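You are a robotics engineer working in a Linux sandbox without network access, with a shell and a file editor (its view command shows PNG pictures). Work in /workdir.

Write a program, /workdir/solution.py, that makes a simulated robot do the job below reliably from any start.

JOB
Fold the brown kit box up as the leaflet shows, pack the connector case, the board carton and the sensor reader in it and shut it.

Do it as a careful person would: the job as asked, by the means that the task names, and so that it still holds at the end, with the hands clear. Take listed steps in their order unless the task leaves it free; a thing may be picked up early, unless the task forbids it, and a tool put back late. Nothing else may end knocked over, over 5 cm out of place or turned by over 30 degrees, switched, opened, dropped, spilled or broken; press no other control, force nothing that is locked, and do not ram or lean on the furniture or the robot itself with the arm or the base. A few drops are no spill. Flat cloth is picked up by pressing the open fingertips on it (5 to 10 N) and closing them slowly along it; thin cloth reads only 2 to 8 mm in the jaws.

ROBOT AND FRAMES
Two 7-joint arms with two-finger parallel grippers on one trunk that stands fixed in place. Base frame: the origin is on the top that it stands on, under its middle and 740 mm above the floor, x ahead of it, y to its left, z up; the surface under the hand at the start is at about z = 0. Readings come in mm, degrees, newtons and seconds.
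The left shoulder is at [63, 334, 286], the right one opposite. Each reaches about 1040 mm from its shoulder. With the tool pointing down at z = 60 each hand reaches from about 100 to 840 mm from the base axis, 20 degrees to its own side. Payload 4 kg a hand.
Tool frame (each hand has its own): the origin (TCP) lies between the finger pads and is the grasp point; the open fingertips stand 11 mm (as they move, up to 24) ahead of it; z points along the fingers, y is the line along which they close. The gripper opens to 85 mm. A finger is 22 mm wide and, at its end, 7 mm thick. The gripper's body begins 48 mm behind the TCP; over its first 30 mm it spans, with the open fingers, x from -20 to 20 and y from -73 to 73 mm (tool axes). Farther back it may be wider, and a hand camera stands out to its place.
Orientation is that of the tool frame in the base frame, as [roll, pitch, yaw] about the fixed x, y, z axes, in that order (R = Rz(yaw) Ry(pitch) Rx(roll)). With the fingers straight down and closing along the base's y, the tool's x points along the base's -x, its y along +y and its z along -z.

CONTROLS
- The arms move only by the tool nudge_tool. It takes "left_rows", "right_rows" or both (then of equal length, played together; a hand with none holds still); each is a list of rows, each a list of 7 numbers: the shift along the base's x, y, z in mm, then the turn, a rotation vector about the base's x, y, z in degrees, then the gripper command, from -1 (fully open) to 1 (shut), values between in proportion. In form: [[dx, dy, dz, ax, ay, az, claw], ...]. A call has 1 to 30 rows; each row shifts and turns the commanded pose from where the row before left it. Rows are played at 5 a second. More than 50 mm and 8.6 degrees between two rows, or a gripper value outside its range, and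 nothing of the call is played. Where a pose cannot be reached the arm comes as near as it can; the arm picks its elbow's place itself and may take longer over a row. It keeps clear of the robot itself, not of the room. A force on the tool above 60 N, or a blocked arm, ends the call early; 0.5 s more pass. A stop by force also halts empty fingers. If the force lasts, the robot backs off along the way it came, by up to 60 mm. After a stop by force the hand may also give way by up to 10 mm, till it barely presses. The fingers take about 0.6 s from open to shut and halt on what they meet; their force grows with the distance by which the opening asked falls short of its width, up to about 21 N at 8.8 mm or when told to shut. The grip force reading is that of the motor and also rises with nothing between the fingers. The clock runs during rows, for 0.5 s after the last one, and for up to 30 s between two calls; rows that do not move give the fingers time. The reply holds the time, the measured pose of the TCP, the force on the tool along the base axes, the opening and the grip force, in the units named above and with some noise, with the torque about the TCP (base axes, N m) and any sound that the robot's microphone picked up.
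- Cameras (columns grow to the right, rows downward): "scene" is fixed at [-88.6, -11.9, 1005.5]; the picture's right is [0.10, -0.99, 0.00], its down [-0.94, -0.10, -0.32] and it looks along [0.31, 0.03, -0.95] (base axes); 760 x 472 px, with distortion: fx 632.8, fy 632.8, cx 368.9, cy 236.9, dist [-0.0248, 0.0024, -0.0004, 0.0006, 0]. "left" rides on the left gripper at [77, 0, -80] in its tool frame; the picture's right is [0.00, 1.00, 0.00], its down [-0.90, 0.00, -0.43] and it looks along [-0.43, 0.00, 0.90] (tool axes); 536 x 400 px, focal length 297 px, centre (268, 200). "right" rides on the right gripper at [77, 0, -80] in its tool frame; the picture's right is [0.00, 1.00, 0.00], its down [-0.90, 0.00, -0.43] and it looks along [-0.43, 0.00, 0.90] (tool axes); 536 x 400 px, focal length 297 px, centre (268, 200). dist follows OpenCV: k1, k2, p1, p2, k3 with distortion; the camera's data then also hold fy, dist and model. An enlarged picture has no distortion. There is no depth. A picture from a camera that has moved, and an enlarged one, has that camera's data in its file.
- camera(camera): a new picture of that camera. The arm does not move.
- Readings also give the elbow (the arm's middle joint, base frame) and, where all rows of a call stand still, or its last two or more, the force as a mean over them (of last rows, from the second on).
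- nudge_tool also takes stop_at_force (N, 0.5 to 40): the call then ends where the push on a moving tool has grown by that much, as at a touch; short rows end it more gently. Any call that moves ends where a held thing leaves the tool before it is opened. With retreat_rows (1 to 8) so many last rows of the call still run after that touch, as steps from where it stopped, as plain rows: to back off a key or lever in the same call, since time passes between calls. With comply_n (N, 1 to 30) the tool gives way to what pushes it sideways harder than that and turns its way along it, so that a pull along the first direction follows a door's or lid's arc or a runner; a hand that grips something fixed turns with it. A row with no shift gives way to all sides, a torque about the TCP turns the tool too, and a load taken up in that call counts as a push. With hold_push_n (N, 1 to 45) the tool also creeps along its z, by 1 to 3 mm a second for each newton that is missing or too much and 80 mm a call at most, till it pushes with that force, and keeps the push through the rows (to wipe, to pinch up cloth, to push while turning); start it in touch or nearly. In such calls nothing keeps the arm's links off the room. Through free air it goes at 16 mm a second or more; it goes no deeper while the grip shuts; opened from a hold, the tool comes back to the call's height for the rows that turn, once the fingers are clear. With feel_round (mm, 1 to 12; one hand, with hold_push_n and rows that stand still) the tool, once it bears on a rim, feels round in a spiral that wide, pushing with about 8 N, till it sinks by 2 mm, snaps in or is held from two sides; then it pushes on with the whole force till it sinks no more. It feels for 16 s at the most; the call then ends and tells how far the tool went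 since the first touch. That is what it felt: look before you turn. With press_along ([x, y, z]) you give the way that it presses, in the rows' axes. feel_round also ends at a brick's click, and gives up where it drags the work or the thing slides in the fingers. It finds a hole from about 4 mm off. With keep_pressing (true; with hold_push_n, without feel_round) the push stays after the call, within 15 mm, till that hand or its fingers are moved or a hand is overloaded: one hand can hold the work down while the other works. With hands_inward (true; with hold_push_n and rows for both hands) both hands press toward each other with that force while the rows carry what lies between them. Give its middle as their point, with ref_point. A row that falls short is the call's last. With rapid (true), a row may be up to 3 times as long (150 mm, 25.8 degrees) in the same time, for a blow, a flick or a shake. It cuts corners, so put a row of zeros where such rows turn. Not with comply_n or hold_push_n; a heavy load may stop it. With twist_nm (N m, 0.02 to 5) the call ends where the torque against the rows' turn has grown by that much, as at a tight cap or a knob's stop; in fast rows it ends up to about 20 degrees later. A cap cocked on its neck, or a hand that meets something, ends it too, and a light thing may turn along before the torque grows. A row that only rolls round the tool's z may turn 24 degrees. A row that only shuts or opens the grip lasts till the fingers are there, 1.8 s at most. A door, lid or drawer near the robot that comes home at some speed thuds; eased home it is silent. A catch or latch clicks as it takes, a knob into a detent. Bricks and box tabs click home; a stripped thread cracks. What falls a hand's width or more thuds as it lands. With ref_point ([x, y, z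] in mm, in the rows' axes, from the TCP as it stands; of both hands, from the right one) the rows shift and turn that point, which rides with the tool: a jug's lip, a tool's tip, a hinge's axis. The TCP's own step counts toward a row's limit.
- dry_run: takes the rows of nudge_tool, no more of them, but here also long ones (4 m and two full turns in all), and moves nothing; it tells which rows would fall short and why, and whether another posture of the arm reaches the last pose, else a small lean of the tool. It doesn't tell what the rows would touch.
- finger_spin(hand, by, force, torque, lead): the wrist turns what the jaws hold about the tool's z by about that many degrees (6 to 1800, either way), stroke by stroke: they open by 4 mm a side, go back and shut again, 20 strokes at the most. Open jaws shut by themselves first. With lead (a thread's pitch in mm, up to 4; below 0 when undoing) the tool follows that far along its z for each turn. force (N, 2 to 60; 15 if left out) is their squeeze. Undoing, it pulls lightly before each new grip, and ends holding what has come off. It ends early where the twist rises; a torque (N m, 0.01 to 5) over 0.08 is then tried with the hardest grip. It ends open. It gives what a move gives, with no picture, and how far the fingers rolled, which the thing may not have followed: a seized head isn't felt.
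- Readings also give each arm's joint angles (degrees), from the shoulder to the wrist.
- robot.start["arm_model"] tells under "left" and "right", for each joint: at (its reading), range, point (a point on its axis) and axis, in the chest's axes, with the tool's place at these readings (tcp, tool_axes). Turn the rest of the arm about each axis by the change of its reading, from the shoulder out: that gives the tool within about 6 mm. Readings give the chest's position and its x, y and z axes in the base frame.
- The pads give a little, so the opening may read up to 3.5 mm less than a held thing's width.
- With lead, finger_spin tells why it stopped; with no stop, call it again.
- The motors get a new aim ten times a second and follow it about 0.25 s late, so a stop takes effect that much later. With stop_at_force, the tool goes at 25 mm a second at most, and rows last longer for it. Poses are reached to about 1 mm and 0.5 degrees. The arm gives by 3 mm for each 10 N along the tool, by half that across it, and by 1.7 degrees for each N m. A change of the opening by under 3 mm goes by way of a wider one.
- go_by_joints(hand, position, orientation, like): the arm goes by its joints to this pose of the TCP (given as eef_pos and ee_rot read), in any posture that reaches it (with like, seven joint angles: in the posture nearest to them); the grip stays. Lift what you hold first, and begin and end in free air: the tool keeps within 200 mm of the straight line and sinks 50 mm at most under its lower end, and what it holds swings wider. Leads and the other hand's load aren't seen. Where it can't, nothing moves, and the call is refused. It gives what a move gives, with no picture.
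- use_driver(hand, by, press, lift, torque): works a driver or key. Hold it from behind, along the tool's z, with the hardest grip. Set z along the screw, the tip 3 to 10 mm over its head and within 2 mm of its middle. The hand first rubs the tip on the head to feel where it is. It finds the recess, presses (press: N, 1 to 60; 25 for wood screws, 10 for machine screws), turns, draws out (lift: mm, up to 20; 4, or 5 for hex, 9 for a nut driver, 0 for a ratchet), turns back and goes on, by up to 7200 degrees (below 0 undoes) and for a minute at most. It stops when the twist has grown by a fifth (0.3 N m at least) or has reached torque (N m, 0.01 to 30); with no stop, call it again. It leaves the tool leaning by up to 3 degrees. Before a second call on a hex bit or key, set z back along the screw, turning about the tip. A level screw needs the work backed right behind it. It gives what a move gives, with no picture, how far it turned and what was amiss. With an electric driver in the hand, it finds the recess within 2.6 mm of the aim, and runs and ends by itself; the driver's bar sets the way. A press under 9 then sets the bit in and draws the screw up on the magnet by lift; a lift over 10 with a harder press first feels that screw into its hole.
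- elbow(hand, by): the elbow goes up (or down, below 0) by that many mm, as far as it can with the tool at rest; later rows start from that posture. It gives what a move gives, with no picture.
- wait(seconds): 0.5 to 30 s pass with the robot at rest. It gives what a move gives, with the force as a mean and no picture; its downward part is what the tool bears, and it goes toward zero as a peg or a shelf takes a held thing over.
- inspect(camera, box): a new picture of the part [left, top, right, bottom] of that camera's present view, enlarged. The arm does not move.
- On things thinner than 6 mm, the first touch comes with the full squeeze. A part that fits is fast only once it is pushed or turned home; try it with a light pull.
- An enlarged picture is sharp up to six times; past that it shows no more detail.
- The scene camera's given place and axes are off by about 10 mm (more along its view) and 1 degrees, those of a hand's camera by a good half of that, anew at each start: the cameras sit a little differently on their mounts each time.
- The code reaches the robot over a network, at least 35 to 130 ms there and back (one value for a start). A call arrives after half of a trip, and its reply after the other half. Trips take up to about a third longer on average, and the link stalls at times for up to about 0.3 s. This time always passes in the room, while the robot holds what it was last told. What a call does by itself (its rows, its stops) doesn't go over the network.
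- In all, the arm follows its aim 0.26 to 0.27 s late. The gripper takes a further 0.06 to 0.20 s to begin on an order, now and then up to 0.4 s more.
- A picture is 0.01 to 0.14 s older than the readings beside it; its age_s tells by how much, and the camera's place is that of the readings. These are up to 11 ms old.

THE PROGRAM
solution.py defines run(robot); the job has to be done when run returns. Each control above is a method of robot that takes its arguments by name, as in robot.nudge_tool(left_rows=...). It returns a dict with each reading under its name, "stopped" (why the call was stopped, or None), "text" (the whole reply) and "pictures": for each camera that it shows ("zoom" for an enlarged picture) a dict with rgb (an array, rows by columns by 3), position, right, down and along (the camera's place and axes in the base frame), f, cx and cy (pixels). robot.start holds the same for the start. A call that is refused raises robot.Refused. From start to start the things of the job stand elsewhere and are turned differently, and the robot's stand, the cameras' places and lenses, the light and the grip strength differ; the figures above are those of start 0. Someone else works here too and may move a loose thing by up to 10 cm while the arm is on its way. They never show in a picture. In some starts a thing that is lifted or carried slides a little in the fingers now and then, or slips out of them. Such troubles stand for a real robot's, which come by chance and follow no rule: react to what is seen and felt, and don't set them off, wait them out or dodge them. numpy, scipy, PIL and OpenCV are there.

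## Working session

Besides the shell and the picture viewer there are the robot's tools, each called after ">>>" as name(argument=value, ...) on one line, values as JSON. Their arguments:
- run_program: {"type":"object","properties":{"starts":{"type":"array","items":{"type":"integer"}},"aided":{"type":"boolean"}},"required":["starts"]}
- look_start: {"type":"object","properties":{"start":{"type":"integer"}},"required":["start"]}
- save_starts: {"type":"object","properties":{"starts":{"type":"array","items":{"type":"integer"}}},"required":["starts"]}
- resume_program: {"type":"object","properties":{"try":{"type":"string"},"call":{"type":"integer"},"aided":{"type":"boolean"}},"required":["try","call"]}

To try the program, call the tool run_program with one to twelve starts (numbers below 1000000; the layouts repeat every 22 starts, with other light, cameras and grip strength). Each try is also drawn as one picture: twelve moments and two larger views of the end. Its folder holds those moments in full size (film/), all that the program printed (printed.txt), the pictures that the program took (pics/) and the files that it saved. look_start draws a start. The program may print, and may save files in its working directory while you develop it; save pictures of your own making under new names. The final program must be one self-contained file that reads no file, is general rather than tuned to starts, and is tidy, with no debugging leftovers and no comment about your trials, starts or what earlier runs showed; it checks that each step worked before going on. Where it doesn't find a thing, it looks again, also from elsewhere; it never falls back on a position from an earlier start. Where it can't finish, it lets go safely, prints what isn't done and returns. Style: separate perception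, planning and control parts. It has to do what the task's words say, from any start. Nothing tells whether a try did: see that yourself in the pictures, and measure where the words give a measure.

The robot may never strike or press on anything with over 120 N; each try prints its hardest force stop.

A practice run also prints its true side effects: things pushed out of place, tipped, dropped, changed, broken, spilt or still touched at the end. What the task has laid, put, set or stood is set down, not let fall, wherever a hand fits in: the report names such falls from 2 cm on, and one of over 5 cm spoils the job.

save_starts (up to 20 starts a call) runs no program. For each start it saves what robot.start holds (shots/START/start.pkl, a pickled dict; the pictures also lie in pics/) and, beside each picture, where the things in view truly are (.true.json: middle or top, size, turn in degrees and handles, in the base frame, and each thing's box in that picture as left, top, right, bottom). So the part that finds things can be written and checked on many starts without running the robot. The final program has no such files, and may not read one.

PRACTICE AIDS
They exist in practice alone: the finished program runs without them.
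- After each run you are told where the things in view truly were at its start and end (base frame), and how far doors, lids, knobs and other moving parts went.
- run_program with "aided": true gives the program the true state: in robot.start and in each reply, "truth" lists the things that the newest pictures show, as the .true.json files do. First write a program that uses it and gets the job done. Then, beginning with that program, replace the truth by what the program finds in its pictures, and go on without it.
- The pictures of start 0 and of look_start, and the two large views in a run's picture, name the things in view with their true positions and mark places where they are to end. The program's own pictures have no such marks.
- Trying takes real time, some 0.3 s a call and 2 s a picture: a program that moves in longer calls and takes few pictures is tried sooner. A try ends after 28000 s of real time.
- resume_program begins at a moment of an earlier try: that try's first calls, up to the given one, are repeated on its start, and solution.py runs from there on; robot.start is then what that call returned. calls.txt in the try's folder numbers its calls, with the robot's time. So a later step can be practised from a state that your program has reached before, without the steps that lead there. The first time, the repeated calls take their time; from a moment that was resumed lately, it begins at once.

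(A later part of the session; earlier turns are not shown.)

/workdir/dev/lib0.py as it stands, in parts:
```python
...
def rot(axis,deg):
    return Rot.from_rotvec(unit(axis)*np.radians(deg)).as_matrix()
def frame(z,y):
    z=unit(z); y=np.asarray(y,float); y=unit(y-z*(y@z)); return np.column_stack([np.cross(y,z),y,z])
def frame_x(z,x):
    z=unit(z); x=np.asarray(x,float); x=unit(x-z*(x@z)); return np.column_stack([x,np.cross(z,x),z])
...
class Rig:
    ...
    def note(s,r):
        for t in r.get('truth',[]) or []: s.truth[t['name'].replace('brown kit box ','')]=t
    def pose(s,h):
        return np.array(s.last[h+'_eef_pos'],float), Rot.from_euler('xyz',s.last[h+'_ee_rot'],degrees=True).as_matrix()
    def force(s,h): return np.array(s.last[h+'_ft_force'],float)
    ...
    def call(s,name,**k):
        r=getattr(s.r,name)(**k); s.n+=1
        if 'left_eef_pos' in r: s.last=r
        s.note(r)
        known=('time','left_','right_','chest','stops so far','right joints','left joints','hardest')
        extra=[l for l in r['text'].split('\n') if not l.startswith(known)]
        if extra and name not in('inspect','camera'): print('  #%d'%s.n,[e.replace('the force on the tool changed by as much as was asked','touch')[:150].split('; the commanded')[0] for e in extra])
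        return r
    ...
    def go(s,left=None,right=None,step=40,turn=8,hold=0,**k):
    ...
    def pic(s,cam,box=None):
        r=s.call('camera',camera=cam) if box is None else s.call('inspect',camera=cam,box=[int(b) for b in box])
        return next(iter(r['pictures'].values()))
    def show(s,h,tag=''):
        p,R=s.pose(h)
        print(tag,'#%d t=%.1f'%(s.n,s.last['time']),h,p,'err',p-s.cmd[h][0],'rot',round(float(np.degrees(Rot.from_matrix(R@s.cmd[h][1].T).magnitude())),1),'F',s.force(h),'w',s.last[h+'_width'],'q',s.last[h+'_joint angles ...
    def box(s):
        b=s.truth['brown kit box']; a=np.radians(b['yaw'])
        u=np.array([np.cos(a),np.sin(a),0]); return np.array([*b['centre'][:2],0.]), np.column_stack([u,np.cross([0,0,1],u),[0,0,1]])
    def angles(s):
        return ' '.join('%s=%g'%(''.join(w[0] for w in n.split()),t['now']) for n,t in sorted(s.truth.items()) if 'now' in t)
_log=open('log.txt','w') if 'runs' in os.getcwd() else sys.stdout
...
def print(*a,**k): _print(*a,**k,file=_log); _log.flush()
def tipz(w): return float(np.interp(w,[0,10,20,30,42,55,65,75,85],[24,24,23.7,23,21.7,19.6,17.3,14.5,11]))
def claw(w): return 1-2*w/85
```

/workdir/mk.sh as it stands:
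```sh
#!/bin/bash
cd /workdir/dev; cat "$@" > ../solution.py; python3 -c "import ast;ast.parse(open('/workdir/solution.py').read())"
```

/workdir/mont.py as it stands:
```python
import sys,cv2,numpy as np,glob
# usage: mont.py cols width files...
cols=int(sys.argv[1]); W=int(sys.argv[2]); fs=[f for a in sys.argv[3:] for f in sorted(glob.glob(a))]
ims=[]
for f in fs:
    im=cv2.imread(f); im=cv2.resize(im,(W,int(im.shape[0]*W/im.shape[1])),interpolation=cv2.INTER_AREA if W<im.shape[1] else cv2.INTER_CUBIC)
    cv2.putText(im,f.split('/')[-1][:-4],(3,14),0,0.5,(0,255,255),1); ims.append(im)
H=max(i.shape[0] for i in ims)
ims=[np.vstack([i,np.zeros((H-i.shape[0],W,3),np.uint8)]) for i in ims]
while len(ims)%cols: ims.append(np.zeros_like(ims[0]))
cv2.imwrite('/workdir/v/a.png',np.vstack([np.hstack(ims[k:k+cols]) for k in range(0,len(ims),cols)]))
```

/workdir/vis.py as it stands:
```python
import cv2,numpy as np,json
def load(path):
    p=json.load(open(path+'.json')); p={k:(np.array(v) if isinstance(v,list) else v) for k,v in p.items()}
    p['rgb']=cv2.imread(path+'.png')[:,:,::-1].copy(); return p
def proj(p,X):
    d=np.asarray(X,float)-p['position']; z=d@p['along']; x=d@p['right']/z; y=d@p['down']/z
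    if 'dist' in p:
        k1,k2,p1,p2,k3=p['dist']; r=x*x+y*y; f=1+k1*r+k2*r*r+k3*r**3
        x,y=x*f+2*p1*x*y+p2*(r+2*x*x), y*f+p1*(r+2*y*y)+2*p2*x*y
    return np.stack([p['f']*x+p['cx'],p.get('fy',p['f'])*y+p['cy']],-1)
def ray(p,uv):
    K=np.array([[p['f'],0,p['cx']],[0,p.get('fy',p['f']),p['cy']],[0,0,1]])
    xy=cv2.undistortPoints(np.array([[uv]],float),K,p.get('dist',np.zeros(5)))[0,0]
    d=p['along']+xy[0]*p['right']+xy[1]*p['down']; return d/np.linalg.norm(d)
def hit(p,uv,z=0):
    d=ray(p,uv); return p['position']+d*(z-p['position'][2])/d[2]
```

>>> resume_program(try="014_start8", call=33, aided=true)

```text
start 8: the program ran to its end; ended at 227 s after 30 calls; force stops 0; side effects: kit box is still touched; picture: runs/015_start8/film.png
truly, at the start (base frame, mm): brown kit box middle [168.0, 41.0, 2.0], turned -86.0 degrees; connector case middle [187.0, 213.0, 9.0], turned -55.0 degrees; brown kit box inside top [170.0, 41.0, 3.0], turned -86.0 degrees; board carton middle [329.0, 258.0, 9.0], turned 63.0 degrees; sensor reader middle [242.0, -207.0, 9.0], turned -148.0 degrees; box leaflet middle [504.0, -36.0, 133.0], turned -95.0 degrees; brown kit box right lid wing middle [324.0, -34.0, 2.0], turned to 0.0 degrees (shut 90.0, open 0.0); brown kit box lid flap middle [381.0, 57.0, 2.0], turned to 0.0 degrees (shut 90.0, open 0.0); brown kit box lid middle [315.0, 52.0, 2.0], turned to -0.0 degrees (shut 90.0, open 0.0); brown kit box right back ear middle [251.0, -49.0, 2.0], turned to 0.0 degrees (shut 90.0, open 0.0); brown kit box back wall middle [244.0, 47.0, 2.0], turned to -0.0 degrees (shut 90.0, open 0.0); brown kit box left lid wing middle [311.0, 138.0, 2.0], turned to 0.0 degrees (shut 90.0, open 0.0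); brown kit box right side middle [175.0, -55.0, 2.0], turned to 0.0 degrees (shut 90.0, open 0.0); hub hood middle [245.0, 725.0, 40.0], turned -90.0 degrees; brown kit box left back ear middle [236.0, 142.0, 2.0], turned to 0.0 degrees (shut 90.0, open 0.0)
truly, at the end (base frame, mm): brown kit box middle [169.0, 39.0, 2.0], turned -86.0 degrees; connector case middle [187.0, 213.0, 9.0], turned -55.0 degrees; brown kit box inside top [171.0, 39.0, 3.0], turned -86.0 degrees; sensor reader middle [242.0, -207.0, 9.0], turned -148.0 degrees; brown kit box left back ear middle [238.0, 140.0, 2.0], turned to 1.0 degrees (shut 90.0, open 0.0); brown kit box right side middle [176.0, -57.0, 2.0], turned to 0.1 degrees (shut 90.0, open 0.0); brown kit box left side middle [162.0, 135.0, 2.0], turned to 0.9 degrees (shut 90.0, open 0.0); brown kit box right front ear middle [98.0, -62.0, 2.0], turned to -0.0 degrees (shut 90.0, open 0.0); brown kit box back wall middle [245.0, 45.0, 2.0], turned to 0.5 degrees (shut 90.0, open 0.0); brown kit box right back ear middle [251.0, -51.0, 2.0], turned to 0.3 degrees (shut 90.0, open 0.0); brown kit box front wall middle [93.0, 34.0, 2.0], turned to -0.0 degrees (shut 90.0, open 0.0); brown kit box lid middle [316.0, 50.0, 2.0], turned to -0.2 degrees (shut 90.0, open 0.0); brown kit box left front ear middle [85.0, 129.0, 2.0], turned to -0.0 degrees (shut 90.0, open 0.0); brown kit box wall top middle [70.0, 32.0, 2.0], turned to -0.0 degrees (shut 90.0, open 0.0); brown kit box inner wall middle [48.0, 31.0, 2.0], turned to -0.0 degrees (shut 90.0, open 0.0); brown kit box right lid wing middle [324.0, -36.0, 2.0], turned to -0.0 degrees (shut 90.0, open 0.0)
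truly, parts that move: brown kit box right lid wing turns from 90 (shut) to 0 (open) degrees: 0 at the start, 0 to 0 on the way, -0 at the end; brown kit box lid flap turns from 90 (shut) to 0 (open) degrees: 0 at the start, 0 to 0 on the way, -0 at the end; brown kit box lid turns from 90 (shut) to 0 (open) degrees: -0 at the start, -0.2 to -0 on the way, -0.2 at the end; brown kit box right back ear turns from 90 (shut) to 0 (open) degrees: 0 at the start, 0 to 0.3 on the way, 0.3 at the end; brown kit box back wall turns from 90 (shut) to 0 (open) degrees: -0 at the start, -0 to 0.5 on the way, 0.5 at the end; brown kit box left lid wing turns from 90 (shut) to 0 (open) degrees: 0 at the start, 0 to 0 on the way, 0 at the end; brown kit box right side turns from 90 (shut) to 0 (open) degrees: 0 at the start, -0.1 to 0.1 on the way, 0.1 at the end; brown kit box left back ear turns from 90 (shut) to 0 (open) degrees: 0 at the start, 0 to 1 on the way, 1 at the end
```

```bash
cd /workdir; d=$(ls -d runs/* | tail -1); cut -c1-260 $d/log.txt
```

```text
 #3 t=58.5 left [208.3 110.8  27.3] err [-0.5  0.1  6.8] rot 0.3 F [-1.5  5.8 41. ] w 0.0 q [64.2, 48.1, 53.5, 142.6, -79.1, 61.5, -125.9] el [207.2, 48.7, 564.0]
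90 0 0.1 0.1 [0.  0.1 0.5] [0.  0.1 0.5] rest 0.1
90 20 0.1 0.1 [-0.3 -0.4 -0.5] [0.1 0.2 0.1] rest 0.1
110 0 0.1 0.1 [ 0.   0.3 -0.4] [ 0.   0.3 -0.4] rest 0.1
110 0 0.1 0.1 [ 0.5 -0.2 -0.2] [ 0.5 -0.2 -0.2] rest 0.1
110 20 0.1 0.1 [-0.7  0.6 -0.8] [-0.4  0.  -0.4] rest 0.1
125 0 0.1 0.1 [-0.2  0.4 -0.5] [-0.2  0.4 -0.5] rest 0.1
140 0 0.1 0.1 [-0.1  0.8 -0.8] [-0.1  0.8 -0.8] rest 0.1
140 20 0.1 0.1 [ 0.1 -0.7  0.2] [-0.9 -0.4  0.2] rest 0.1
155 0 0.1 0.1 [-0.3 -0.5  0.5] [-0.3 -0.5  0.5] rest 0.1
170 0 0.1 0.1 [ 1.  -0.2  0.2] [ 1.  -0.2  0.2] rest 0.1
0.1
```

```bash
cd /workdir; cat runs/014_start8/calls.txt | tr '\n' ';'; echo; head -5 runs/015_start8/calls.txt; python3 mont.py 3 500 runs/015_start8/pics/000*.png runs/015_start8/film/0[0-2]*; ls runs/015_start8/pics
```

```text
1 1.7 s nudge_tool;2 4.7 s nudge_tool;3 6.1 s nudge_tool;4 9.0 s nudge_tool;5 10.1 s wait;6 12.5 s nudge_tool;7 13.6 s wait;8 14.9 s nudge_tool;9 15.7 s nudge_tool;10 16.6 s nudge_tool;11 19.8 s nudge_tool;12 21.2 s nudge_tool;13 23.4 s nudge_tool;14 25.7 s nudge_tool;15 27.9 s nudge_tool;16 30.1 s nudge_tool;17 31.9 s nudge_tool;18 33.6 s nudge_tool;19 35.4 s nudge_tool;20 37.2 s nudge_tool;21 38.9 s nudge_tool;22 40.7 s nudge_tool;23 42.5 s nudge_tool;24 42.5 s camera;25 42.6 s camera;26 42.7 s camera;27 45.5 s nudge_tool;28 48.3 s nudge_tool;29 51.0 s nudge_tool;30 53.8 s nudge_tool;31 53.9 s camera;32 53.9 s camera;33 54.0 s camera;34 56.8 s nudge_tool;35 59.6 s nudge_tool;36 62.4 s nudge_tool;37 65.1 s nudge_tool;38 67.9 s nudge_tool;39 70.8 s nudge_tool;40 73.9 s nudge_tool;41 79.5 s wait;42 85.1 s wait;43 90.6 s wait;
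1 1.7 s nudge_tool
2 4.7 s nudge_tool
3 6.1 s nudge_tool
4 9.0 s nudge_tool
5 10.1 s wait
045_scene.json
045_scene.png
088_right.json
088_right.png
089_left.json
089_left.png
```

View /workdir/v/a.png

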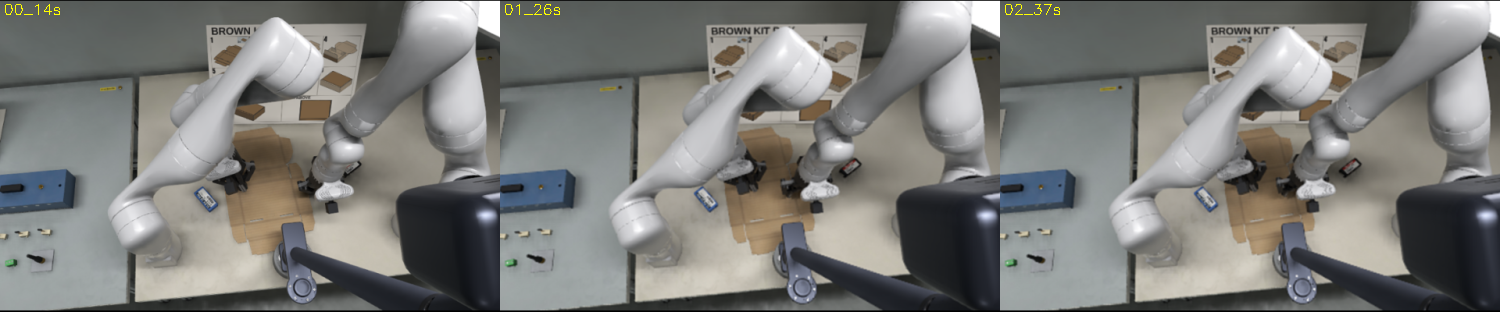

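```bash
cd /workdir/dev; cat > e3.py <<'EOF'
def run(robot):
    g=Rig(robot)
    c,B=np.array([168.2,41.2,0]),rot([0,0,1],-86); u,v,z=B.T
    W=lambda a,b,h: c+a*u+b*v+h*z
    RL=rot(-u-v,25)@frame(-z,-u); R0=frame(-z,-u); RR=rot(v,5)@R0
    w=55; off=np.array([0,-w/2,tipz(w)])
    T=lambda a,h,R=RR: W(a,5,h)-R@off
    L=lambda a,b,h: W(a,b,h)-RL[:,2]*24
    A=lambda: g.truth['right side']['now']
    tip=lambda: B.T@(g.pose('right')[0]+g.pose('right')[1]@off-c)
    g.go(left=([400,350,330],None,1),right=([300,-60,330],None,claw(w)))
    g.go(left=(L(-30,40,40),RL),right=(T(122,40),RR),hold=1)
    g.go(left=(L(-30,40,12),RL),right=(T(122,10),RR),hold=1)
    g.go(left=(L(-30,40,-2),RL),right=(T(122,1),RR),step=2,hold=2); g.show('left'); print(tip(),g.force('right'))
    g.go(right=(T(106,1),RR),step=2,hold=2); print(tip(),B.T@g.force('right'))
    g.go(right=[(T(76.5+(29.5+a*.05)*np.cos(np.radians(a)),1+(33.5+a*.05)*np.sin(np.radians(a))),RR) for a in range(5,61,5)],step=4,hold=2); print(A(),tip(),B.T@g.force('right'))
    g.go(right=(T(115,35),RR),step=5,hold=2); print('rest',A())
    g.go(right=(T(125,60),RR),left=(L(-30,40,15),RL),hold=2)
    RR=R0
    g.go(left=(L(-60,40,15),RL),right=(W(130,-20,70),RR,1),hold=1)
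    g.go(left=(L(-60,40,-2),RL),step=3,hold=3); g.show('left')
    T=lambda a,h: W(a,-20,h+24)
    g.go(right=(T(130,5),RR),hold=2)
    def P(a):
        t=np.radians(a); r=30
        return T(76.5+r*np.cos(t)+7*np.sin(t),1.5+r*np.sin(t)-2*np.cos(t)-3)
    for top,dw in [(90,0),(90,20),(110,0),(110,0),(110,20),(125,0),(140,0),(140,20),(155,0),(170,0)]:
        g.go(right=[(P(a),RR) for a in range(20 if top==90 else 45,top+1,5)],step=10,hold=6); a1=A(); F=B.T@g.force('right')
        if dw: g.call('wait',seconds=dw)
        F2=B.T@g.force('right'); a2=A()
        g.go(right=[(P(a),RR) for a in range(top,19 if top==90 else 39,-10)],step=10,hold=3)
        print(top,dw,a1,a2,F,F2,'rest',A())
    g.call('wait',seconds=30); print(A())
    g.pic('right'); g.pic('left')
EOF
../mk.sh lib0.py e3.py
```

```text
(no output)
```

>>> run_program(starts=[8], aided=true)

```text
start 8: the program ran to its end; ended at 200 s after 38 calls; force stops 0; side effects: kit box is still touched; picture: runs/016_start8/film.png
truly, at the start (base frame, mm): brown kit box middle [168.0, 41.0, 2.0], turned -86.0 degrees; connector case middle [187.0, 213.0, 9.0], turned -55.0 degrees; brown kit box inside top [170.0, 41.0, 3.0], turned -86.0 degrees; board carton middle [329.0, 258.0, 9.0], turned 63.0 degrees; sensor reader middle [242.0, -207.0, 9.0], turned -148.0 degrees; box leaflet middle [504.0, -36.0, 133.0], turned -95.0 degrees; brown kit box right lid wing middle [324.0, -34.0, 2.0], turned to 0.0 degrees (shut 90.0, open 0.0); brown kit box lid flap middle [381.0, 57.0, 2.0], turned to 0.0 degrees (shut 90.0, open 0.0); brown kit box lid middle [315.0, 52.0, 2.0], turned to -0.0 degrees (shut 90.0, open 0.0); brown kit box right back ear middle [251.0, -49.0,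 2.0], turned to 0.0 degrees (shut 90.0, open 0.0); brown kit box back wall middle [244.0, 47.0, 2.0], turned to -0.0 degrees (shut 90.0, open 0.0); brown kit box left lid wing middle [311.0, 138.0, 2.0], turned to 0.0 degrees (shut 90.0, open 0.0); brown kit box right side middle [175.0, -55.0, 2.0], turned to 0.0 degrees (shut 90.0, open 0.0); hub hood middle [245.0, 725.0, 40.0], turned -90.0 degrees; brown kit box left back ear middle [236.0, 142.0, 2.0], turned to 0.0 degrees (shut 90.0, open 0.0)
truly, at the end (base frame, mm): brown kit box middle [164.0, 44.0, 2.0], turned -90.0 degrees; connector case middle [187.0, 213.0, 9.0], turned -55.0 degrees; brown kit box inside top [166.0, 44.0, 3.0], turned -90.0 degrees; sensor reader middle [242.0, -207.0, 9.0], turned -148.0 degrees; brown kit box right side middle [164.0, -32.0, 21.0], turned to 90.5 degrees (shut 90.0, open 0.0); brown kit box left back ear middle [240.0, 140.0, 2.0], turned to 0.4 degrees (shut 90.0, open 0.0); brown kit box left side middle [165.0, 140.0, 2.0], turned to 1.0 degrees (shut 90.0, open 0.0); brown kit box right front ear middle [91.0, -46.0, 21.0], turned to -36.0 degrees (shut 90.0, open 0.0); brown kit box back wall middle [241.0, 44.0, 2.0], turned to 0.4 degrees (shut 90.0, open 0.0); brown kit box right back ear middle [235.0, -45.0, 21.0], turned to -36.0 degrees (shut 90.0, open 0.0); brown kit box left lid wing middle [314.0, 130.0, 2.0], turned to 0.0 degrees (shut 90.0, open 0.0); brown kit box lid middle [312.0, 44.0, 2.0], turned to -0.3 degrees (shut 90.0, open 0.0); brown kit box left front ear middle [87.0, 140.0, 2.0], turned to -0.0 degrees (shut 90.0, open 0.0); brown kit box front wall middle [88.0, 45.0, 2.0], turned to -0.1 degrees (shut 90.0, open 0.0); brown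 kit box wall top middle [65.0, 45.0, 2.0], turned to -0.0 degrees (shut 90.0, open 0.0); brown kit box inner wall middle [43.0, 45.0, 2.0], turned to -0.0 degrees (shut 90.0, open 0.0)
truly, parts that move: brown kit box right lid wing turns from 90 (shut) to 0 (open) degrees: 0 at the start, 0 to 0 on the way, 0 at the end; brown kit box lid flap turns from 90 (shut) to 0 (open) degrees: 0 at the start, 0 to 0 on the way, 0 at the end; brown kit box lid turns from 90 (shut) to 0 (open) degrees: -0 at the start, -0.3 to -0 on the way, -0.3 at the end; brown kit box right back ear turns from 90 (shut) to 0 (open) degrees: 0 at the start, -74 to 0.1 on the way, -36 at the end; brown kit box back wall turns from 90 (shut) to 0 (open) degrees: -0 at the start, -0 to 0.6 on the way, 0.4 at the end; brown kit box left lid wing turns from 90 (shut) to 0 (open) degrees: 0 at the start, 0 to 0 on the way, 0 at the end; brown kit box right side turns from 90 (shut) to 0 (open) degrees: 0 at the start, 0 to 159.3 on the way, 90.5 at the end; brown kit box left back ear turns from 90 (shut) to 0 (open) degrees: 0 at the start, 0 to 0.4 on the way, 0.4 at the end
```

```bash
cd /workdir; d=$(ls -d runs/* | tail -1); cut -c1-260 $d/log.txt
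```

```text
 #4 t=7.9 left [212.1  81.4  27.6] err [-0.6 -0.2  7.8] rot 0.4 F [-2.2  2.1 22.7] w 0.0 q [67.9, 47.8, 51.9, 139.4, -80.0, 61.4, -133.0] el [184.9, 44.1, 564.8]
[122.4   4.4   0.8] [0.2 0.4 3.6]
[114.1   5.3   0.2] [12.5  1.6  3.3]
55.3 [96.8  4.  33. ] [ 6.6 -2.1  2.8]
rest 24.8
 #10 t=20.6 left [210.9 112.8  27.8] err [0.3 1.3 8. ] rot 0.3 F [-1.2  3.2 20.5] w 0.0 q [63.1, 48.0, 53.2, 142.4, -78.7, 61.5, -125.9] el [211.4, 53.6, 563.0]
90 0 91.9 91.9 [ 2.9 -0.5 -1.3] [ 2.9 -0.5 -1.3] rest 56.5
90 20 94.9 94.6 [2.5 1.3 0.1] [ 2.5 -0.5  0. ] rest 60.3
110 0 110.1 110.1 [ 3.1  1.4 -0.1] [ 3.1  1.4 -0.1] rest 63.6
110 0 108.3 108.3 [ 1.1 -0.3 -0.7] [ 1.1 -0.3 -0.7] rest 64.9
110 20 111.1 111.1 [ 1.8 -1.1  2.3] [ 1.3 -1.1  0.8] rest 65.2
125 0 123.1 123.1 [1.6 1.  1.5] [1.6 1.  1.5] rest 69.6
140 0 136.1 136.1 [ 3.1 -0.8  2.8] [ 3.1 -0.8  2.8] rest 76.4
140 20 136.3 136.3 [3.3 0.9 3.6] [3.2 0.4 4.2] rest 81.2
155 0 143.6 143.6 [ 6.4 -1.2  7.9] [ 6.4 -1.2  7.9] rest 83.6
170 0 159.3 159.3 [ 7.8  1.  13.4] [ 7.8  1.  13.4] rest 90.5
90.5
```

```bash
cd /workdir
cd dev; python3 - <<'EOF'
s=open('lib0.py').read()
s=s.replace("""    def box(s):
        b=s.truth['brown kit box']; a=np.radians(b['yaw'])
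""","""    def box(s):
        b=s.truth['brown kit box']; a=np.radians(b['yaw'])
""")
s=s.replace("for t in r.get('truth',[]) or []: s.truth[t['name'].replace('brown kit box ','')]=t","for t in r.get('truth',[]) or []: s.truth[t['name'].replace('brown kit box ','')]=dict(t,n=s.n)")
s=s.replace("""'%s=%g'%(''.join(w[0] for w in n.split()),t['now']) for n,t in sorted(s.truth.items()) if 'now' in t)""","""'%s=%d%s'%(''.join(w[0] for w in n.split()),round(t['now']),'' if t['n']==s.n else '?') for n,t in sorted(s.truth.items()) if 'now' in t and abs(t['now'])>2)+' | %s %s %s'%(s.truth['brown kit box']['centre'],s.truth['brown kit box']['yaw'],s.truth['brown kit box']['tilt'])""")
s=s.replace("""    def show(s,h,tag=''):
        p,R=s.pose(h)
""","""    def show(s,h,tag=''):
        p,R=s.pose(h); I=lambda a:[int(round(x)) for x in a]
        print(tag,'#%d t=%.0f'%(s.n,s.last['time']),h[0],'err',p-s.cmd[h][0],round(float(np.degrees(Rot.from_matrix(R@s.cmd[h][1].T).magnitude())),1),'F',s.force(h),'w',s.last[h+'_width'],'q',*I(s.last[h+'_joint angles']))
        return
""")
s+='''
Z=np.array([0,0,1.]); T0=time.time()
def cs(a): return np.array([np.cos(np.radians(a)),np.sin(np.radians(a))])
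def tool(cam,tilt=0,toward=0):
    """camera side toward azimuth cam; wrist leaning by tilt toward azimuth toward"""
    return rot([*cs(toward+90),0],tilt)@frame_x(-Z,[*cs(cam),0])
class BoxFrame:
    def __init__(s,c,B): s.c=c; s.B=B
    def at(s,p,R,w=0,off=None,grip=None):
        R=s.B@R; o=np.array([0,0,tipz(w)]) if off is None else np.array([off[0],off[1],tipz(w)+off[2]])
        return (s.c+s.B@np.asarray(p,float)-R@o,R,claw(w) if grip is None else grip)
    def pad(s,p,R,w,out):
        sg=np.sign(R[:,1]@np.asarray(out,float)); return s.at(p,R,w,[0,sg*w/2,0])
'''
open('lib0.py','w').write(s)
EOF
cat > steps.py <<'EOF'
def bf(g): return BoxFrame(*g.box())
def rise(g,h,z=90):
    p,R=g.cmd[h]; return ([p[0],p[1],max(z,p[2])],R)
def drag(g,h,c1,yaw1,at=(25,0),cam=180):
    b=bf(g); yaw0=g.truth['brown kit box']['yaw']; R=tool(cam-yaw0)
    g.go(**{h:[b.at([*at,90],R,70),b.at([*at,12],R,70)]},hold=1)
    g.go(**{h:b.at([*at,0],R,70)},step=3,hold=2); g.show(h,'drag')
    b1=BoxFrame(np.array([*c1,0.]),rot(Z,yaw1))
    g.go(**{h:b1.at([*at,0],R,70)},step=10,turn=4,hold=2); g.show(h,'dragged')
    g.go(**{h:rise(g,h,120)},step=25); print(g.angles())
def hold(g,h,p,R,other=None):
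    b=bf(g); o='left' if h=='right' else 'right'
    g.go(**{h:[rise(g,h),b.at([*p,70],R),b.at([*p,12],R)]},hold=1)
    g.go(**{h:b.at([*p,-2],R)},step=3,hold=2); g.show(h,'hold')
def side(g,s):
    az=0 if s>0 else 180; w=50
    hold(g,'left',(-42*s,15),tool(az+180-s*50,20,az+180-s*50))
    b=bf(g); R=tool(90,5,az); P=lambda r,z,R=R,w=w: b.pad([s*r,-12,z],R,w,[s,0,0])
    g.go(right=[rise(g,'right'),P(123,70),P(123,10)],hold=1)
    g.go(right=[P(122,1),P(106,1)],step=3,hold=1); g.show('right','edge')
    g.go(right=[P(76.5+(29.5+a*.05)*cs(a)[0],1+(33.5+a*.05)*cs(a)[1]) for a in range(5,61,5)],step=5); g.show('right','60'); print(g.angles())
    R=tool(90)
    g.go(right=[P(88,27,R,45),P(76,26,R,40),P(64,27,R,35),P(54,24,R,35),P(50,21,R,35)],step=5,hold=8); g.show('right','over'); g.show('left'); print(g.angles())
    g.go(right=[P(60,30,R,40),P(80,32,R,45),P(88,70,R,45)],step=8); print(g.angles())
def ear(g,s,t):
    b=bf(g); R=tool(90 if t<0 else 180)
    a0=g.truth[('right' if s>0 else 'left')+' side']['now']; z=18
    u0=76.5+(z+8)/np.tan(np.radians(a0))*0.5
    def P(a,r=27,z=z,d=11):
        c,sn=cs(a); return b.at([s*(u0-r*sn+d*c),t*(53.3+r*c+d*sn),z],R)
    g.go(right=[rise(g,'right'),P(0,z=70,d=28),P(0,d=28)])
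    g.go(right=[P(a) for a in range(0,151,15)],step=8,hold=5); g.show('right','ear'); print(g.angles())
    g.go(right=[P(130,z=25),P(120,z=60)],step=12); print(g.angles())
EOF
cat > e4.py <<'EOF'
def run(robot):
    g=Rig(robot)
    g.go(left=([400,330,330],None,1),right=([300,0,200],None))
    drag(g,'right',(228,-35),0)
    g.go(right=([260,-150,150],tool(135)),left=([330,200,200],tool(180)))
    g.go(right=([330,-100,150],tool(90)),left=([260,80,150],tool(150)))
    g.pic('scene')
    side(g,1); g.pic('left'); g.pic('scene')
    g.go(left=rise(g,'left',110),right=([290,-150,150],tool(90)))
    g.go(left=([280,100,120],tool(130)))
    side(g,-1); g.pic('left'); g.pic('scene')
    print('real',time.time()-T0)
EOF
sed -i 's/hold(g,.left.,(-42\*s,15),tool(az+180-s\*50,20,az+180-s\*50))/hold(g,"left",(-42*s,15),tool(130,20,130) if s>0 else tool(230,20,50))/' steps.py
sed -i 's/g.go(left=(\[280,100,120\],tool(130)))/g.go(left=([280,100,120],tool(230)))/' e4.py
../mk.sh lib0.py steps.py e4.py
```

```text
(no output)
```

>>> run_program(starts=[7], aided=true)

```text
start 7: the program ran to its end; ended at 53 s after 28 calls; force stops 0; side effects: none; picture: runs/017_start7/film.png
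truly, at the start (base frame, mm): brown kit box middle [167.0, 18.0, 2.0], turned -2.0 degrees; connector case middle [320.0, 218.0, 9.0], turned -154.0 degrees; brown kit box inside top [167.0, 19.0, 3.0], turned -2.0 degrees; board carton middle [239.0, 339.0, 9.0], turned 129.0 degrees; sensor reader middle [242.0, -243.0, 9.0], turned 148.0 degrees; box leaflet middle [514.0, 119.0, 133.0], turned -92.0 degrees; brown kit box right side middle [263.0, 14.0, 2.0], turned to 0.0 degrees (shut 90.0, open 0.0); brown kit box right front ear middle [260.0, -63.0, 2.0], turned to -0.0 degrees (shut 90.0, open 0.0); brown kit box right back ear middle [266.0, 89.0, 2.0], turned to 0.0 degrees (shut 90.0, open 0.0); brown kit box right lid wing middle [259.0, 164.0, 2.0], turned to 0.0 degrees (shut 90.0, open 0.0); brown kit box front wall middle [164.0, -59.0, 2.0], turned to -0.0 degrees (shut 90.0, open 0.0); brown kit box wall top middle [163.0, -81.0, 2.0], turned to -0.0 degrees (shut 90.0, open 0.0); brown kit box back wall middle [170.0, 94.0, 2.0], turned to -0.0 degrees (shut 90.0, open 0.0); brown kit box inner wall middle [162.0, -104.0, 2.0], turned to 0.0 degrees (shut 90.0, open 0.0); brown kit box lid middle [173.0, 165.0, 2.0], turned to -0.0 degrees (shut 90.0, open 0.0); brown kit box left side middle [71.0, 21.0, 2.0], turned to 0.0 degrees (shut 90.0, open 0.0)
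truly, at the end (base frame, mm): brown kit box middle [158.0, 17.0, 2.0], turned -3.0 degrees; connector case middle [320.0, 218.0, 9.0], turned -154.0 degrees; brown kit box inside top [158.0, 19.0, 3.0], turned -3.0 degrees; board carton middle [239.0, 339.0, 9.0], turned 129.0 degrees; sensor reader middle [242.0, -243.0, 9.0], turned 148.0 degrees; brown kit box back wall middle [163.0, 93.0, 2.0], turned to -0.0 degrees (shut 90.0, open 0.0); brown kit box front wall middle [154.0, -59.0, 2.0], turned to -0.0 degrees (shut 90.0, open 0.0); brown kit box left side middle [62.0, 22.0, 2.0], turned to 0.0 degrees (shut 90.0, open 0.0); brown kit box left front ear middle [58.0, -55.0, 2.0], turned to 0.0 degrees (shut 90.0, open 0.0); brown kit box right side middle [254.0, 12.0, 2.0], turned to -0.0 degrees (shut 90.0, open 0.0); brown kit box wall top middle [153.0, -82.0, 2.0], turned to 0.0 degrees (shut 90.0, open 0.0); brown kit box right back ear middle [258.0, 87.0, 2.0], turned to 0.1 degrees (shut 90.0, open 0.0); brown kit box left back ear middle [67.0, 98.0, 2.0], turned to 0.0 degrees (shut 90.0, open 0.0); brown kit box inner wall middle [151.0, -105.0, 2.0], turned to -0.0 degrees (shut 90.0, open 0.0); brown kit box right front ear middle [250.0, -66.0, 2.0], turned to 0.0 degrees (shut 90.0, open 0.0); brown kit box lid middle [167.0, 164.0, 2.0], turned to 0.0 degrees (shut 90.0, open 0.0)
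truly, parts that move: brown kit box right side turns from 90 (shut) to 0 (open) degrees: 0 at the start, 0 to 0 on the way, -0 at the end; brown kit box right front ear turns from 90 (shut) to 0 (open) degrees: -0 at the start, -0 to -0 on the way, 0 at the end; brown kit box right back ear turns from 90 (shut) to 0 (open) degrees: 0 at the start, 0 to 0.1 on the way, 0.1 at the end; brown kit box right lid wing turns from 90 (shut) to 0 (open) degrees: 0 at the start, 0 to 0 on the way, 0 at the end; brown kit box front wall turns from 90 (shut) to 0 (open) degrees: -0 at the start, -0 to -0 on the way, -0 at the end; brown kit box wall top turns from 90 (shut) to 0 (open) degrees: -0 at the start, -0 to -0 on the way, 0 at the end; brown kit box back wall turns from 90 (shut) to 0 (open) degrees: -0 at the start, -0 to -0 on the way, -0 at the end; brown kit box inner wall turns from 90 (shut) to 0 (open) degrees: 0 at the start, 0 to 0 on the way, -0 at the end
```

```bash
cd /workdir; d=$(ls -d runs/* | tail -1); cut -c1-260 $d/log.txt; python3 mont.py 3 500 $(ls $d/pics/*.png | tail -5)
```

```text
drag #3 t=5 r err [0.2 1.1 3. ] 0.1 F [0.3 0.1 6.6] w 70.3 q 67 38 -3 121 5 22 106
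dragged #4 t=8 r err [-1.4  1.8  2.8] 0.2 F [-2.8  2.   7.8] w 71.2 q 54 36 -4 124 6 19 119
  #5 ['stopped in row 2 (right hand): the held thing left the tool']
 | [169.0, 16.0, 2.0] -2.0 0
  #9 ['left hand out of reach, approached as far as the arm can: row 5 (row 5: joint 4 at its end (1 is at the shoulder); short by 38.0 mm and 7.0 degrees)']
hold #10 t=18 l err [33.3  9.5 70.7] 7.4 F [0.8 0.3 0. ] w 0.1 q 105 19 33 145 -34 6 -175
edge #12 t=23 r err [ 1.1 -0.7 -0.3] 0.3 F [ 2.6 -0.3  3.3] w 50.5 q 62 38 9 117 -19 29 50
60 #13 t=26 r err [-0.3 -0.3 -0.6] 0.2 F [-0.1  0.6 -0.4] w 49.6 q 65 34 10 117 -18 33 46
 | [158.0, 17.0, 2.0] -3.0 0
over #14 t=31 r err [ 3.1 -0.1  1. ] 2.5 F [7.4 0.  2.4] w 34.7 q 72 33 11 122 -18 27 39
 #14 t=31 l err [31.8 10.1 68.2] 6.7 F [-7.8  0.3 -1.9] w 0.1 q 108 20 35 146 -34 5 -176
 | [158.0, 17.0, 2.0] -3.0 0
 | [158.0, 17.0, 2.0] -3.0 0
  #19 ["left hand out of reach, approached as far as the arm can: row 7 (row 7: the arm would meet the robot's body; short by 14.0 mm and 8.0 degrees)"]
hold #21 t=42 l err [-52.2 -24.   65.1] 49.8 F [-0.4  0.3  0.2] w 0.1 q 110 46 80 142 -81 67 -151
  #22 ["right hand out of reach, approached as far as the arm can: row 9 (row 9: the arm would meet the robot's body; short by 22.0 mm and 0.0 degrees)"]
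edge #23 t=47 r err [ 23.5 -30.5  75.4] 7.0 F [ 17.3 -31.8  16.9] w 49.3 q 95 19 13 134 -6 22 5
  #24 ['right hand out of reach, approached as far as the arm can: row 10 (row 10: the arm would meet the other arm; short by 4.0 mm and 0.0 degrees)']
60 #24 t=50 r err [ 12.3 -27.5  58.5] 5.0 F [  4.5 -28.    0.8] w 49.3 q 82 18 -4 130 7 30 -8
 | [158.0, 17.0, 2.0] -3.0 0
  #25 ['right hand out of reach, approached as far as the arm can: row 5 (row 5: the arm would meet the other arm; short by 5.0 mm and 0.0 degrees)']
over #25 t=52 r err [-18.7 -23.7  67.2] 4.0 F [-10.7 -27.9  11.5] w 37.9 q 75 18 -7 130 3 28 1
 #25 t=52 l err [-46.1 -16.5  63.6] 49.1 F [ 10.3  27.8 -11.3] w 0.1 q 105 45 79 146 -86 68 -142
 | [158.0, 17.0, 2.0] -3.0 0
  #26 ['right hand out of reach, approached as far as the arm can: row 1 (row 1: the arm would meet the other arm; short by 6.0 mm and 0.0 degrees)']
 | [158.0, 17.0, 2.0] -3.0 0
real 70.88847136497498
```

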